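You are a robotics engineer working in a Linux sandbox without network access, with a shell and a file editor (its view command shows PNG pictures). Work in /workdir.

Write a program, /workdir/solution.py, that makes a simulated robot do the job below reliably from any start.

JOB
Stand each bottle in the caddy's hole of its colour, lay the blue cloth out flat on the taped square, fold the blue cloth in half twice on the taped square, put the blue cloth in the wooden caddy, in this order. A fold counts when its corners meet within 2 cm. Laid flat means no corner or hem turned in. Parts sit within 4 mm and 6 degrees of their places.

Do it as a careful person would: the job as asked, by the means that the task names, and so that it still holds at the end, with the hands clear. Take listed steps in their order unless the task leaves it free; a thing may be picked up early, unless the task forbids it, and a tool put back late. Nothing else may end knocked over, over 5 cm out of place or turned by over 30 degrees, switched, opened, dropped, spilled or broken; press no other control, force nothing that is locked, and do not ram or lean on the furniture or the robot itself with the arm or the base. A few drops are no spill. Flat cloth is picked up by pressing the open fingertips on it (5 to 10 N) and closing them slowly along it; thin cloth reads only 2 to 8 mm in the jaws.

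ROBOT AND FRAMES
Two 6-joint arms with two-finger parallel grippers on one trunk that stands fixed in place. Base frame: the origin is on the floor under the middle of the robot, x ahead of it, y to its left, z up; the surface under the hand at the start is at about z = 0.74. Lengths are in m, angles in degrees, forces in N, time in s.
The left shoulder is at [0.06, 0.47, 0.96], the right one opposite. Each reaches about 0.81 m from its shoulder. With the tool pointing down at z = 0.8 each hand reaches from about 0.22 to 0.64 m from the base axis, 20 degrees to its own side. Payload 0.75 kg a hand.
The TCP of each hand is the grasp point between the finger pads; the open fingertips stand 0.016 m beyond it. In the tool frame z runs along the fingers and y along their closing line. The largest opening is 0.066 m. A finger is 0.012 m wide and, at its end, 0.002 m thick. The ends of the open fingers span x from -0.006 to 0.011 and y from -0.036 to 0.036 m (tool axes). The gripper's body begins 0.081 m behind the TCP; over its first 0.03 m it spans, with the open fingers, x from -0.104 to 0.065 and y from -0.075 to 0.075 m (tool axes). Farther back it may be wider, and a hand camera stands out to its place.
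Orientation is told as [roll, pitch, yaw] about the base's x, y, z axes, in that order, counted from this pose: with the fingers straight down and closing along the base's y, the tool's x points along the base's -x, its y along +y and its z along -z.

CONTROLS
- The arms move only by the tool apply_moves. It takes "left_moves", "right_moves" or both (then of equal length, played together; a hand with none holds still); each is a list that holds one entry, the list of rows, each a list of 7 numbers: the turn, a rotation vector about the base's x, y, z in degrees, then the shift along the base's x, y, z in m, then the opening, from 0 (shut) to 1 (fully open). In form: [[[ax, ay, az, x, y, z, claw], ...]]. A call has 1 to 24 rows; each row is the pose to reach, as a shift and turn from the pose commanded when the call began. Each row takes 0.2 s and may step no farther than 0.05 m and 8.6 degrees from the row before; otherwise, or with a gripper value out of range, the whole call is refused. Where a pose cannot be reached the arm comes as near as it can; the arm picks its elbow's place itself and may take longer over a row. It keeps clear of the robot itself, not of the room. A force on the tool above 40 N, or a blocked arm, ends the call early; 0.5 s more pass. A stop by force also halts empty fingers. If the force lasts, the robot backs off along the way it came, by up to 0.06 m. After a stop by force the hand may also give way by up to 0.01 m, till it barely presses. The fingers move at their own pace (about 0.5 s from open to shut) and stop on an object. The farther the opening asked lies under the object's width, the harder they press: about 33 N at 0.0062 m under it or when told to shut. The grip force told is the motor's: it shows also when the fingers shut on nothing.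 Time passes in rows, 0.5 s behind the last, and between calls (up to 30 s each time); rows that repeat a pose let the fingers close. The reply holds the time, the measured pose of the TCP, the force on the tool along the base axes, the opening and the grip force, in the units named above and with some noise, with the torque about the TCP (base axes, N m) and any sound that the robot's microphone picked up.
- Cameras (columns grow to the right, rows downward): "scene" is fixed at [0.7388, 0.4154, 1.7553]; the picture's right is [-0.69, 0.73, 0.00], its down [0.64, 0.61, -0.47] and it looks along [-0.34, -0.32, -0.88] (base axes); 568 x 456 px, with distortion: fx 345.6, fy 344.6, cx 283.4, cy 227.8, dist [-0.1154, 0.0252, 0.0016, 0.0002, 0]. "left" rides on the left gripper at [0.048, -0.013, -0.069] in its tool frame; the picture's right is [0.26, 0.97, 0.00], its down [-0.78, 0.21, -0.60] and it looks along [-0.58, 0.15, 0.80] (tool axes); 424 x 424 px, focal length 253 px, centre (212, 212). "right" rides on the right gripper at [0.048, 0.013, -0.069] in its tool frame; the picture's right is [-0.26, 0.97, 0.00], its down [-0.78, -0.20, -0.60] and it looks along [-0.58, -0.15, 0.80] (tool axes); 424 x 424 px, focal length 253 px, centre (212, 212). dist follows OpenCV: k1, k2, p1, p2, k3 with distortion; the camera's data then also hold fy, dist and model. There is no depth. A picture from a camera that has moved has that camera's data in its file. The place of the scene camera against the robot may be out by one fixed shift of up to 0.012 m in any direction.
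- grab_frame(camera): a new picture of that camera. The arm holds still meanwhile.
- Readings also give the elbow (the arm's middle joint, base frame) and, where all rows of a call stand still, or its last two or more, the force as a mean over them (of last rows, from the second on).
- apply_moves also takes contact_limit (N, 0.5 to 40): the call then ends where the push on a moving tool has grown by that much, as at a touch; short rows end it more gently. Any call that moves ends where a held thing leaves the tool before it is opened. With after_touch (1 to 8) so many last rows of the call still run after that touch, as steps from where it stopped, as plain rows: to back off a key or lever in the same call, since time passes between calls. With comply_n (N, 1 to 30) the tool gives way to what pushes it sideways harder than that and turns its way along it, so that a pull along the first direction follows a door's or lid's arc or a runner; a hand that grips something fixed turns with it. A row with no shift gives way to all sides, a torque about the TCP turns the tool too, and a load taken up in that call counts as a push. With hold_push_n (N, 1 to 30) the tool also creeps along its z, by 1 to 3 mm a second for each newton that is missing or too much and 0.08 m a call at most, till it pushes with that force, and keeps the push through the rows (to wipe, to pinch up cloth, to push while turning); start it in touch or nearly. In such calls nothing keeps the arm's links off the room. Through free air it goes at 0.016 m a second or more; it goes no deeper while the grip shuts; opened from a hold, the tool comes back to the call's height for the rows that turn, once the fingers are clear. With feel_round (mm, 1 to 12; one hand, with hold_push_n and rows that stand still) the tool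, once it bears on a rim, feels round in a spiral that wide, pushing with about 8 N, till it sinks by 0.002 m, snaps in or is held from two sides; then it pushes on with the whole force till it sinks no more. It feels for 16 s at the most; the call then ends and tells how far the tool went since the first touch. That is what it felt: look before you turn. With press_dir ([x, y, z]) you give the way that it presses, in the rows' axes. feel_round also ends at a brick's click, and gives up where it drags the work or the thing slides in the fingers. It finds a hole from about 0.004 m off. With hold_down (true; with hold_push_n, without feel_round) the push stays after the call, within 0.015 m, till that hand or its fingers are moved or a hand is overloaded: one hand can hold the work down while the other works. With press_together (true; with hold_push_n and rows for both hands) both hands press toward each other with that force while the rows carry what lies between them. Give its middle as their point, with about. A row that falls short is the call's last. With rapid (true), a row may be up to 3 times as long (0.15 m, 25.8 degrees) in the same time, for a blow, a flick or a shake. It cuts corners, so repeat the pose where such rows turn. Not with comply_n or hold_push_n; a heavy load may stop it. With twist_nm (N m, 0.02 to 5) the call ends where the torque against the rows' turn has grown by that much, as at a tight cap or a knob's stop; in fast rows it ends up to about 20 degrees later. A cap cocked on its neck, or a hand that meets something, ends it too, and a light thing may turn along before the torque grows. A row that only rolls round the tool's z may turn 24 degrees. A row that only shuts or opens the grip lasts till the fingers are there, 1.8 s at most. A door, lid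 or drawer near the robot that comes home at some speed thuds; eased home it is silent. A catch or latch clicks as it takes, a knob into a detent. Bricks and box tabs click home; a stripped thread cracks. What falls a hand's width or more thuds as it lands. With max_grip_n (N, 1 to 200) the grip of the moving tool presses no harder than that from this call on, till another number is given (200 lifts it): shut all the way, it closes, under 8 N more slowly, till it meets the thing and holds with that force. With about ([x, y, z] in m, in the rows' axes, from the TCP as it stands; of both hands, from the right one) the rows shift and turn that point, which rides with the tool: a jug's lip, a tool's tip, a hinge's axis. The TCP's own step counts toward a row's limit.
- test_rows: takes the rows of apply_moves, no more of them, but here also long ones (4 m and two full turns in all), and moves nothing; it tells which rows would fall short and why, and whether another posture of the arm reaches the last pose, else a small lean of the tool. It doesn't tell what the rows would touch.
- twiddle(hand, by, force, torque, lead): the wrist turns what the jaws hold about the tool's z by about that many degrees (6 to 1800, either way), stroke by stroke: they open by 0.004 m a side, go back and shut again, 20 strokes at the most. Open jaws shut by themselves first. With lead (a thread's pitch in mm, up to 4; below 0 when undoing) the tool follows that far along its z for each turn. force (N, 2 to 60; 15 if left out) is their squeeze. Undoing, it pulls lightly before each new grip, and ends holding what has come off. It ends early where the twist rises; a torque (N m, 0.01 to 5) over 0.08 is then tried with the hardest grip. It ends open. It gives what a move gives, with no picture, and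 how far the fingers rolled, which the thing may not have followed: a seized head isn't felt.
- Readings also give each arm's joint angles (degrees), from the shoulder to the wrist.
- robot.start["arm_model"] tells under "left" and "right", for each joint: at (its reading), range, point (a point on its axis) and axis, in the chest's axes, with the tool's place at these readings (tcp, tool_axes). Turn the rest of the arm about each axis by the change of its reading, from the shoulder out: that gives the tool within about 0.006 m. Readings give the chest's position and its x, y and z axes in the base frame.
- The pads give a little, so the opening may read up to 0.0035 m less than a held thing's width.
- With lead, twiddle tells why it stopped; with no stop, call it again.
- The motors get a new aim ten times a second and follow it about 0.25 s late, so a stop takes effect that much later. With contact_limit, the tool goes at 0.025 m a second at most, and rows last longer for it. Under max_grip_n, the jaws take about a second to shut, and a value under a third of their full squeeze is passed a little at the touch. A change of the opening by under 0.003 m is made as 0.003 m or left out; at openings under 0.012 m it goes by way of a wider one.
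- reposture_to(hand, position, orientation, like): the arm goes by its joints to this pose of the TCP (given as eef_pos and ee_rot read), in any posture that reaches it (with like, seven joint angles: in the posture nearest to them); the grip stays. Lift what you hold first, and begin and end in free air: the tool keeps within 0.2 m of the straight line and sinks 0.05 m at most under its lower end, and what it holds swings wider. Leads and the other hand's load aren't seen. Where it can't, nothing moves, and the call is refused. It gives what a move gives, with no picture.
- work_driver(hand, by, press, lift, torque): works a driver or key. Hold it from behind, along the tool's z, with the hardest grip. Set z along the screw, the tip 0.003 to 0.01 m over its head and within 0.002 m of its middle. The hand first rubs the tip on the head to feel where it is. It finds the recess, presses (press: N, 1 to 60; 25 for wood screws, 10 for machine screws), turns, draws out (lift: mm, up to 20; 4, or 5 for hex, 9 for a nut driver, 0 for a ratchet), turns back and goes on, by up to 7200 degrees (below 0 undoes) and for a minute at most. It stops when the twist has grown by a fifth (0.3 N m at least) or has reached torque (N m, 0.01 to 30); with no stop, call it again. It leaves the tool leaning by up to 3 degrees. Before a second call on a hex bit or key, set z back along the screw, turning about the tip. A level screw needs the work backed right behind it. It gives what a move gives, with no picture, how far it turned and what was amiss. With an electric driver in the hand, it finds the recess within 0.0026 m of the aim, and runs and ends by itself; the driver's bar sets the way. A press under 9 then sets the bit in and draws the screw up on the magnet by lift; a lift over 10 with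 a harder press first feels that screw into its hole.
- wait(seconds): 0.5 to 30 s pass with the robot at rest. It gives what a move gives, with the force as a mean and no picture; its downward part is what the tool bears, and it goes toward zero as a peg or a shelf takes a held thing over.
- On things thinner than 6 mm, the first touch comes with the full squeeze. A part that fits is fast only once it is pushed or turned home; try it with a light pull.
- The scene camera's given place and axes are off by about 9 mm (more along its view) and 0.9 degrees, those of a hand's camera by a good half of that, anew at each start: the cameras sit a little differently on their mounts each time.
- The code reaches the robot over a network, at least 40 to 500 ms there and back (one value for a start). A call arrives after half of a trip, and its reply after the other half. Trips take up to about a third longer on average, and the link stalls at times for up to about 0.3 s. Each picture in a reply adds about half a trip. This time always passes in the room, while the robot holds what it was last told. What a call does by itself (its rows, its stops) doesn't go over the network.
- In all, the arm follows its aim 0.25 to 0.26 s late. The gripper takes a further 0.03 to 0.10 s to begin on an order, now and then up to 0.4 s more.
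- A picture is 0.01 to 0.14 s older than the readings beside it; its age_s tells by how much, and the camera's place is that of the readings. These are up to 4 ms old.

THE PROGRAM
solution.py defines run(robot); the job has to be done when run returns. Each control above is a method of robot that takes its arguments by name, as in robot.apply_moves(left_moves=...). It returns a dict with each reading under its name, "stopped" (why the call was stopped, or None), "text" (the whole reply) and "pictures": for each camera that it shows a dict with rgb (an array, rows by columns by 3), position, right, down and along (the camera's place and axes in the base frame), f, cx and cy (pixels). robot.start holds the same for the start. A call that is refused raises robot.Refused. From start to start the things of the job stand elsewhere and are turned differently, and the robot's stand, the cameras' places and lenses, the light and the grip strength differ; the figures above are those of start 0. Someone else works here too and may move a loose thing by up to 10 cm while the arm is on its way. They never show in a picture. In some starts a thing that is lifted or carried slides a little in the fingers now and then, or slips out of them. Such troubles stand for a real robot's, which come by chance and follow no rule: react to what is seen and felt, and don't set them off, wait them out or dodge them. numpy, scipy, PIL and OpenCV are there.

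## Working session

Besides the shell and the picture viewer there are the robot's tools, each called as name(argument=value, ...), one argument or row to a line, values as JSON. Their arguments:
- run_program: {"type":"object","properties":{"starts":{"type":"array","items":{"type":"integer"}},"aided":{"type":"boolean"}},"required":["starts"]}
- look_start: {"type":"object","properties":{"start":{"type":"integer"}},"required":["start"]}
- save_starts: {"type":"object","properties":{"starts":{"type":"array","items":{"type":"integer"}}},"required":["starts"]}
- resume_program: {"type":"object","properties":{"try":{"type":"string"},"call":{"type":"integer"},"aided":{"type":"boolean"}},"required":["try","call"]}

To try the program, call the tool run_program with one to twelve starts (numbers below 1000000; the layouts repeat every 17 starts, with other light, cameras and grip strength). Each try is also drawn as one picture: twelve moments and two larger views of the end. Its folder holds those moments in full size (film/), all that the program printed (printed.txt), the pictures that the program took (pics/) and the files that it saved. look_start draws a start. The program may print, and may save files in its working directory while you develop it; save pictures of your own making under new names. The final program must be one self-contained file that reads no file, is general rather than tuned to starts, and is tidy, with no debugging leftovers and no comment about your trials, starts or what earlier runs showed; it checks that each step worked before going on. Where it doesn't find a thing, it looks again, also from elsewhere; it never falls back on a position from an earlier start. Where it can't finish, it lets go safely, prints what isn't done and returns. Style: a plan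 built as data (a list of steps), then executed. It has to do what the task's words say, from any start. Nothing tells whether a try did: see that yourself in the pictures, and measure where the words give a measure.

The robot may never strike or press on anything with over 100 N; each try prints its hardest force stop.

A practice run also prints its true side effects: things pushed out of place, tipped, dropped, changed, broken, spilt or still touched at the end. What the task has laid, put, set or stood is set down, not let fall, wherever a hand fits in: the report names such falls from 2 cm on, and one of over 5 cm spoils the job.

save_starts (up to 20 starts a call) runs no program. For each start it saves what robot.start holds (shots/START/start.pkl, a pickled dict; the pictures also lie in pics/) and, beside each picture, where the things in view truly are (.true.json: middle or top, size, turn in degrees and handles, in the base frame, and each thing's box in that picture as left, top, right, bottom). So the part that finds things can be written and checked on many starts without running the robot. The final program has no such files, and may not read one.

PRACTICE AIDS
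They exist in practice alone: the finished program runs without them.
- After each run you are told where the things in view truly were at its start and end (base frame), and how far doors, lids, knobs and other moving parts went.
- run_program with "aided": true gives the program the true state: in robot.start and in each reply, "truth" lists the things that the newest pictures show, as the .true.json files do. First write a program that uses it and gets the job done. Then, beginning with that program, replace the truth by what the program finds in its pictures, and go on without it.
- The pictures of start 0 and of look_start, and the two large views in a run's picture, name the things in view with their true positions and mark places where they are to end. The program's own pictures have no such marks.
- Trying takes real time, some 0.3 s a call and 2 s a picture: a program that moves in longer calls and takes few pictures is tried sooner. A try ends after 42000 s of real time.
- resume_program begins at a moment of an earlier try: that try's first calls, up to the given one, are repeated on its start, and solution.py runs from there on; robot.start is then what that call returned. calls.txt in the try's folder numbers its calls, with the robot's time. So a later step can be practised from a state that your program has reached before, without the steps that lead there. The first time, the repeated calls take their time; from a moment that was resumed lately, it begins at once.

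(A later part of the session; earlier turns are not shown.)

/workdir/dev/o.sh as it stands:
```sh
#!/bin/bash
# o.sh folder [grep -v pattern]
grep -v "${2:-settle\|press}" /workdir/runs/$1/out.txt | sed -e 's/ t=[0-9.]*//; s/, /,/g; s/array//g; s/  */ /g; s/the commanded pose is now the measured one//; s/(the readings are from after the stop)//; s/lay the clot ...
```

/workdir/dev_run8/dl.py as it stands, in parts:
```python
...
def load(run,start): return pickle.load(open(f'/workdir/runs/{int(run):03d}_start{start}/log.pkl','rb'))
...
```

View /workdir/tmp/sheet.png

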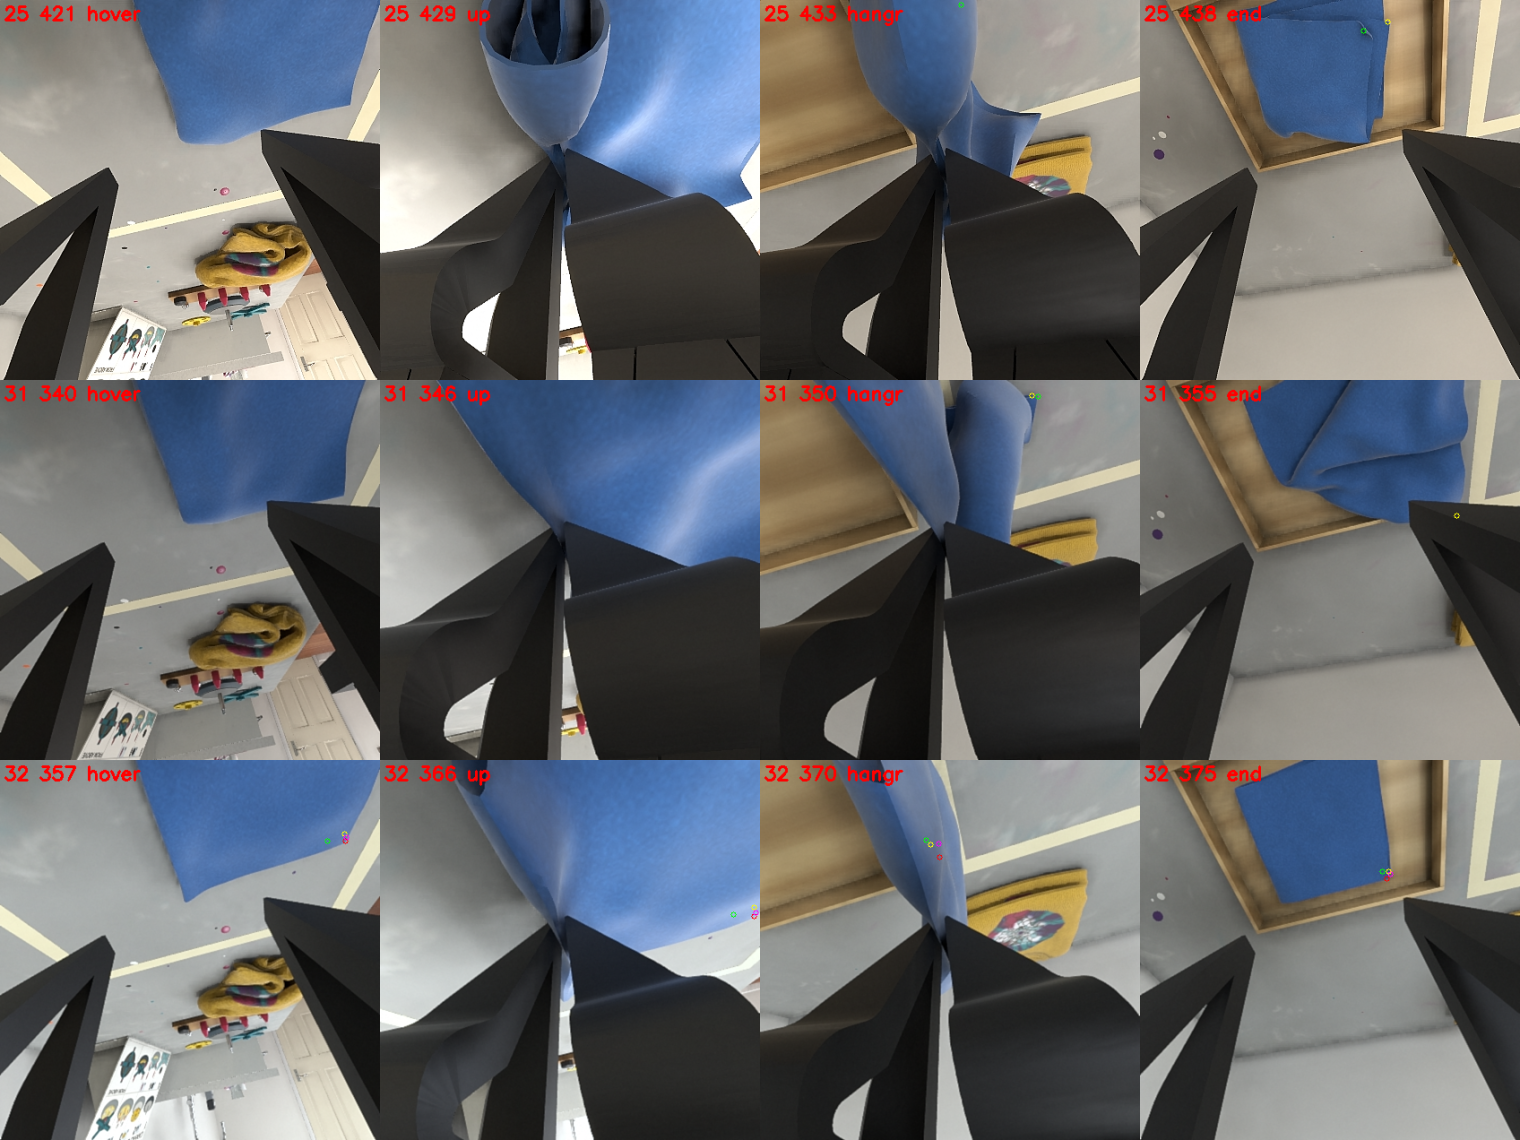

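```bash
cd /workdir; cat dev/e8.py; grep -n "def stow" -A32 dev_run8/m5_cloth.py | cut -c1-180; for d in runs/008_start*; do grep -A9 "STOW" $d/out.txt | grep -v "settle\|press" | sed -e 's/ t=[0-9.]*//; s/, /,/g; s/array//g; s/  */ /g' | cut -c1-170; done
```

```text
_run = run
@harness
def run(robot):
    global BOTTLE_GRIP
    V, t0 = START % 17, time.time()
    TUNE.update(stow=["spine", "open", "hems", "corner"][V % 4], fold_bite=[0.02, 0.028, 0.024][V % 3], fold_wipe=[0.03, 0.0][V // 3 % 2],
                fold2_shift=[0.0, 0.2][V // 2 % 2], stroke=[0.003, 0.005][V % 2], rounds=14, late=lambda: time.time() - t0 > 4200)
    BOTTLE_GRIP = [12.0, 16.0][V // 4 % 2]
    say(TUNE, BOTTLE_GRIP)
    _run(robot)
432:    def stow(self):
433-        """Takes the folded cloth by one side and draws it into the caddy's tray."""
434-        say("STOW", TUNE["stow"])  #dev
435-        outline, caddy = self.outline(), self.bottles.caddy
436-        near_right, far_right, far_left, near_left = outline.box
437-        edge = {"spine": near_left + far_left, "open": near_right + far_right, "hems": near_left + near_right, "far": far_left + far_right, "corner": 2 * near_right}[TUNE["stow
438-        middle = outline.box.mean(0)
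439-        pinch = easiest(self.pinches("right", edge, unit(edge - middle), TUNE["stow_bite"], layers=4))
440-        self.rig.move(leg(left=resting("left")))
441-        self.take(pinch)
442-        way = along(caddy.yaw + (45 if TUNE["stow"] == "corner" else 90) * pinch.sense)
443-        hang = 2 * dist(edge, middle) - pinch.bite
444-        R, end = pinch.facing(way, -5), caddy.tray + way * (hang - pinch.bite) / 2
445-        start, height = end - (hang + 0.01) * way, hang + 0.08
446-        self.rig.move(leg(0.02, right=to(at((pinch.grip + middle) / 2, 0.6 * hang))), leg(0.025, right=to(at(middle + [0.03, 0], height))),
447-                      leg(0.03, right=to(at(caddy.tray + 0.19 * along(caddy.yaw + 80), height), R)),
448-                      leg(0.025, right=to(at(start, height))), leg(rows=3, right=to()))
449-        self.rig.look("scene", "hang"); self.rig.look("right", "hangr"); say("   corners", cloth_mm())  #dev
450-        self.check_holds(["right"])
451-        self.rig.move(leg(0.02, right=to(at(start, CADDY_FLOOR + hang + 0.015))),
452-                      leg(0.015, right=to(at(end - 0.02 * way, CADDY_FLOOR + 0.03))),
453-                      leg(0.01, right=to(at(end, CADDY_FLOOR + 0.012))), free=False)
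454-        self.rig.look("right", "set"); say("   corners", cloth_mm())  #dev
455-        self.release(["right"], way, TUNE["stow_wipe"], 0.036, 0.14)
456-
457-    def is_stowed(self):
458-        if self.seen_at == self.rig.moves and self.is_quartered() and self.outline().is_on_square():
459-            return False
460-        caddy = self.bottles.caddy
461-        self.rig.move(leg(right=to(at(caddy.tray, 0.2), tool(caddy.yaw), 1.0)), leg(rows=2, right=to()))
462-        outline = Outline([self.rig.look("right")], caddy.tray, 0.2, CADDY_FLOOR + 4 * LAYER)
463-        SPY.log[-1]["tag"] = "end"; say("END", cloth_mm(), outline.found and (np.round(outline.sides, 3), np.round(outline.gaps, 3)))  #dev
464-        return outline.area > HEAP_AREA and caddy.in_tray(outline.points, 0.004).all()
[401] STOW spine
[404] edge shift right [np.float64(0.00099999999999998)]
[409] shut right lean 0 off [ 0.5 -0.4] slid out 1.5 F [-1.9 -3.3 13.3]
[411] hold right op 3.1 corners at [127,108,129,129]
[415] corners [[-25,-431,78],[-16,-442,101],[-28,-408,74],[-24,-416,77]]
[417] corners [[-26,-419,11],[-19,-400,21],[-32,-413,6],[-21,-419,6]]
[420] END [[-26,-420,10],[-19,-401,21],[-32,-413,6],[-21,-419,6]] (([0.138,0.131]),([0.009,0.008,0.003,0.023]))
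[420] DONE put the cloth in the caddy
[422] STOW open
[425] edge shift right [np.float64(-0.0010000000000000217)]
[431] shut right lean 0 off [1.8 0.4] slid out -1.7 F [-2.2 -4. 14.5]
[433] hold right op 3.4 corners at [68,67,70,67]
[436] corners [[0,-301,177],[63,-277,161],[86,-272,33],[-7,-293,172]]
[438] corners [[-16,-394,6],[34,-365,6],[90,-273,16],[-21,-386,14]]
[441] END [[-20,-394,6],[35,-360,6],[90,-273,16],[-24,-385,12]] (([0.137,0.159]),([0.018,0.02 ,0.013,0.017]))
[298] STOW open
[301] edge shift right [np.float64(-2.0816681711721685e-17)]
[306] shut right lean 0 off [-0.9 -1.2] slid out 1.7 F [ 0.8 -1.5 15. ]
[308] hold right op 2.9 corners at [26,19,47,87]
[311] corners [[13,-271,183],[38,-261,217],[-7,-236,77],[1,-209,109]]
[313] corners [[5,-385,7],[35,-394,40],[-26,-361,7],[6,-289,10]]
[316] END [[6,-385,8],[36,-410,26],[-26,-361,6],[5,-286,7]] (([0.122,0.173]),([0.03 ,0.017,0.018,0.017]))
[319] SURVEY open 0.24 [[6,-385,8],[36,-410,26],[-26,-361,6],[5,-286,7]] area 0.04 [[108,37],0,[1,1,22,20]]
```

```bash
cd /workdir; python3 - <<'E'
import pickle,numpy as np,glob
for f in sorted(glob.glob('runs/026_start*')+glob.glob('runs/008_start*')):
    c=pickle.load(open(f+'/calls.pkl','rb'))['calls']
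    g=np.array([[r['left_grip_force'],r['right_grip_force']] for n,k,r in c if 'left_grip_force' in r])
    print(f[-11:],g.max(0),np.percentile(g,97,axis=0).round(1), 'bottle', [ (round(r['right_opening']*1000,1),r['right_grip_force']) for n,k,r in c if k.get('max_grip_n') in (12,16)][:2])
E
sed -n 1,200p dev/r2.py | head -60
```

```text
008_start12 [33.7 33.2] [33.4 32.9] bottle [(32.5, 15.3), (32.5, 15.2)]
008_start13 [33.6 33.4] [33.  32.6] bottle [(32.3, 15.9), (32.3, 14.1)]
008_start14 [32.3 32.6] [26.8 25.5] bottle [(32.3, 15.3), (32.3, 14.4)]
008_start15 [33.9 33.8] [32.8 33.2] bottle [(32.3, 14.5), (32.3, 15.6)]
008_start16 [21.4 21.3] [21.2 20.7] bottle [(33.0, 10.3), (32.8, 9.5)]
008_start17 [27.5 27.8] [27.2 27.2] bottle [(32.6, 9.4), (32.6, 10.2)]
008_start18 [32.6 32.5] [27. 25.] bottle [(33.4, 1.3), (33.4, 0.0)]
008_start19 [ 0.2 10.2] [0.2 9.9] bottle [(33.0, 7.9), (33.5, 1.5)]
008_start20 [28.5 25.1] [27.6 24.6] bottle [(32.6, 11.0), (32.9, 10.3)]
008_start21 [21.9 21.6] [21. 21.] bottle [(32.5, 13.1), (32.5, 14.4)]
008_start22 [33.7 33.8] [33.4 33.4] bottle [(32.3, 15.5), (32.3, 13.9)]
008_start23 [32.5 33. ] [32.2 32.2] bottle [(32.4, 15.2), (32.4, 14.0)]
026_start24 [33.9 33.8] [33.3 33.3] bottle [(33.5, 1.6), (33.7, 1.6)]
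026_start25 [33.6 33.6] [33.2 33. ] bottle [(32.9, 8.3), (33.3, 2.5)]
026_start26 [25.5 25.8] [25.2 25.2] bottle [(32.7, 11.8), (32.9, 11.5)]
026_start27 [33.7 33.6] [33.3 33.3] bottle [(33.3, 9.0), (32.6, 8.9)]
026_start28 [23.5 23.6] [23.  23.2] bottle [(32.6, 10.6), (32.6, 9.9)]
026_start29 [32.9 32.7] [32.  32.3] bottle [(33.7, 1.3), (32.9, 7.9)]
026_start30 [33.5 33.5] [33.2 33.1] bottle [(33.2, 8.0), (33.9, 1.4)]
026_start31 [28.6 28.6] [27.9 28. ] bottle [(32.7, 11.0), (32.7, 10.0)]
026_start32 [33.4 33.5] [33.  33.3] bottle [(33.0, 7.7), (33.6, 3.8)]
026_start33 [34.  33.6] [33.4 33.1] bottle [(32.9, 9.4), (33.5, 2.6)]
026_start34 [27.4 27.8] [27.2 27.2] bottle [(32.6, 10.2), (32.8, 9.8)]
026_start35 [ 0.2 11.6] [ 0.2 10.1] bottle [(33.5, 1.2), (33.5, 0.8)]
def ptest(self, hand, where, bite=0.024, margin=0.008, thick=0.0015, force=7.0, follow=1.0, rows=7, lean=16, share=0.55, bias=0.0, back=True, film=False):
    """where: 'L' or 'R' side of the halved cloth of 009"""
    rig, arm = self.rig, self.arms[hand]
    E = dict(L=(np.array([0.0161, 0.1388]), along(87)), R=(np.array([0.002, -0.1374]), along(267)))
    edge, outward = E[where]
    C = SPY.cloth()
    ids = [1, 2] if where == "L" else [0, 3]
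    sense = 1 if where == "L" else -1
    p = Pinch(arm, edge, outward, bite, sense, lean, 2)
    p.opening = bite + margin
    R = lambda w: tilted(tool(p.yaw, lean), outward, min(12, np.degrees(np.arctan2(thick, max(w, 0.008)))))
    p.R = R(p.opening)
    say("PTEST", where, dict(bite=bite, margin=margin, thick=thick, force=force, follow=follow, rows=rows, lean=lean, bias=bias))
    rig.move(leg(**{hand: to(at(p.place, 0.07), p.R, 1.0), OTHER[hand]: resting(OTHER[hand])}), leg(**{hand: to()}))
    self.aim_anew(p)
    goal = lambda h: {hand: to(at(p.place, 0.0014 + h), p.R, p.opening / JAW)}
    rig.move(leg(0.03, **goal(0.025)), leg(0.01, **goal(0.012)))
    rig.settle([hand], 0.002)
    rig.move(leg(0.006, **goal(0.0)), free=False)
    push = rig.press([hand], force)[hand]
    p.start = arm.pose()[0][:2]
    rig.look(hand, "down"); say("   down", np.round((p.start - p.place) * 1000, 1), arm.force, cloth_mm())
    def goal(w):
        g = to(at(p.place - follow * outward * (p.opening - w) / 2, 0.0014), R(w), w / JAW, push)
        return {hand: (*g[:3], g[3] - bias * np.r_[outward, 0])}
    legs = [leg(**goal(w)) for w in np.linspace(p.opening, 0, rows + 1)[1:]]
    if film:
        for one in legs[:-1]:
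            with suppress(Stopped):
                rig.move(one, free=False, max_grip_n=200)
            rig.look(hand, "film"); say("   film", arm.opening, round((arm.pose()[0][:2] - p.start) @ outward * 1000, 1), round((arm.pose()[0][2] - TABLE) * 1000, 1), arm.force)
        legs = legs[-1:]
    for legs in (legs, legs[-1:], legs[-1:]):
        with suppress(Stopped):
            rig.move(*legs, leg(rows=2, **{hand: to(press=push)}), free=False, max_grip_n=200)
            break
    p.grip = arm.pose()[0][:2]
    rig.look(hand, "shut"); say("   shut slid out", round((p.grip - p.start) @ outward * 1000, 1), "F", arm.force, arm.opening, cloth_mm())
    rig.move(leg(0.02, **{hand: to(at(p.grip - 0.01 * outward, 0.03), tool(p.yaw, lean))}), leg(0.03, **{hand: to(at(p.grip - 0.04 * outward, 0.09))}))
    rig.look(hand, "up"); C = SPY.cloth()
    say("   RESULT op", round(arm.opening * 1000, 1), "z", np.round((C[ids, 2] - TABLE) * 1000), "dist", np.round(np.linalg.norm(C[ids] - arm.pose()[0], axis=1) * 1000))
    if back:
        rig.move(leg(0.03, **{hand: to(at(p.grip, 0.015))}), leg(rows=2, **{hand: to(claw=0.4)}), leg(**{hand: to(at(p.grip, 0.1))}))
    return p
```

```bash
cd /workdir; python3 - <<'E'
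import pickle,numpy as np,glob
for f in ['runs/026_start35','runs/008_start19','runs/026_start24','runs/026_start31','runs/008_start18']:
    c=pickle.load(open(f+'/calls.pkl','rb'))['calls']
    for i,(n,k,r) in enumerate(c):
        if k.get('max_grip_n') in (12,16):
            t0=c[i-1][2].get('t') or r['t']
            print(f[-11:],i+1,' | '.join(f"{rr['t']-t0:.1f} {rr['right_opening']*1000:.1f}/{rr['right_grip_force']:.0f}{'!' if rr['stopped'] else ''}" for nn,kk,rr in c[i:i+9] if 'right_opening' in rr))
E
dev/o.sh 026_start35 | sed -n 1,60p | cut -c1-170 | grep -v rated | awk '/close black/{f=1} f' | head -20
```

```text
026_start35 28 1.7 33.5/1 | 3.2 32.4/10 | 7.9 32.4/10 | 10.2 32.4/10 | 12.3 32.4/10
026_start35 49 1.6 33.5/1 | 3.1 32.4/10 | 7.8 32.4/10 | 10.0 32.4/10 | 12.2 32.4/10
026_start35 74 1.6 33.5/3 | 3.1 33.5/0 | 5.1 20.5/10! | 7.6 54.4/0 | 9.8 64.4/0 | 12.0 64.4/0
026_start35 87 1.6 34.9/0 | 3.1 32.4/10 | 8.0 32.4/10 | 10.2 32.4/10 | 12.5 32.4/10 | 13.8 32.4/10
026_start35 105 1.7 33.5/1 | 3.2 32.4/10 | 8.0 32.4/9 | 10.2 32.4/10 | 12.6 32.4/10
008_start19 21 2.0 33.0/8 | 3.5 32.6/10 | 8.1 32.6/10 | 10.2 32.6/10 | 12.5 32.6/10
008_start19 47 1.7 33.5/2 | 3.1 32.7/10 | 7.3 32.6/10 | 9.5 32.6/9 | 11.6 32.6/10
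008_start19 75 1.7 33.5/3 | 3.6 32.4/10 | 8.3 2.7/0! | 10.6 54.0/0 | 13.2 66.0/0 | 15.3 66.0/0
026_start24 28 1.6 33.5/2 | 3.0 32.6/10 | 7.4 32.6/10 | 9.7 32.6/10 | 11.9 32.6/10
026_start24 50 1.7 33.7/2 | 3.1 32.8/10 | 7.4 32.8/10 | 9.8 32.8/10 | 12.2 32.8/10
026_start24 78 1.9 33.1/8 | 3.3 32.8/10 | 8.3 32.8/10 | 10.4 32.8/10 | 12.6 32.8/10
026_start24 100 1.7 33.5/5 | 3.2 32.8/10 | 8.0 32.8/9 | 10.3 32.8/10 | 12.6 32.8/10 | 13.8 32.8/10
026_start31 21 1.6 32.7/11 | 3.0 32.7/10 | 6.9 32.7/9 | 9.0 32.7/10 | 11.2 32.7/10
026_start31 41 1.7 32.7/10 | 3.1 32.7/11 | 7.1 32.7/10 | 9.4 32.7/10 | 11.5 32.7/10
026_start31 62 1.8 32.7/10 | 3.2 33.8/0 | 6.4 0.0/22! | 8.6 54.0/0 | 10.8 66.1/0 | 12.9 66.1/0
026_start31 74 1.6 32.7/10 | 3.0 32.7/11 | 7.2 32.7/11 | 9.3 32.7/10 | 10.5 32.7/11 | 13.6 53.6/0
026_start31 90 1.6 32.7/11 | 3.0 32.7/11 | 7.6 32.7/11 | 9.9 32.7/11 | 11.9 32.7/10 | 13.1 32.7/10
008_start18 28 1.6 33.4/1 | 3.3 32.8/9 | 8.4 32.8/9 | 11.2 32.8/9 | 13.2 32.8/10
008_start18 51 1.7 33.4/0 | 3.3 32.8/10 | 7.7 32.8/9 | 10.4 32.8/9 | 13.2 32.8/10
008_start18 75 1.8 33.1/9 | 3.5 32.8/9 | 8.3 32.8/9 | 10.6 32.8/10 | 12.8 32.8/10
008_start18 97 1.7 34.7/0 | 3.3 32.8/9 | 8.7 32.8/10 | 13.2 32.8/10 | 15.7 32.8/10 | 18.2 53.8/0
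008_start18 113 1.7 33.4/2 | 3.2 32.8/10 | 8.5 32.8/9 | 10.7 32.8/9 | 13.0 32.8/10
```

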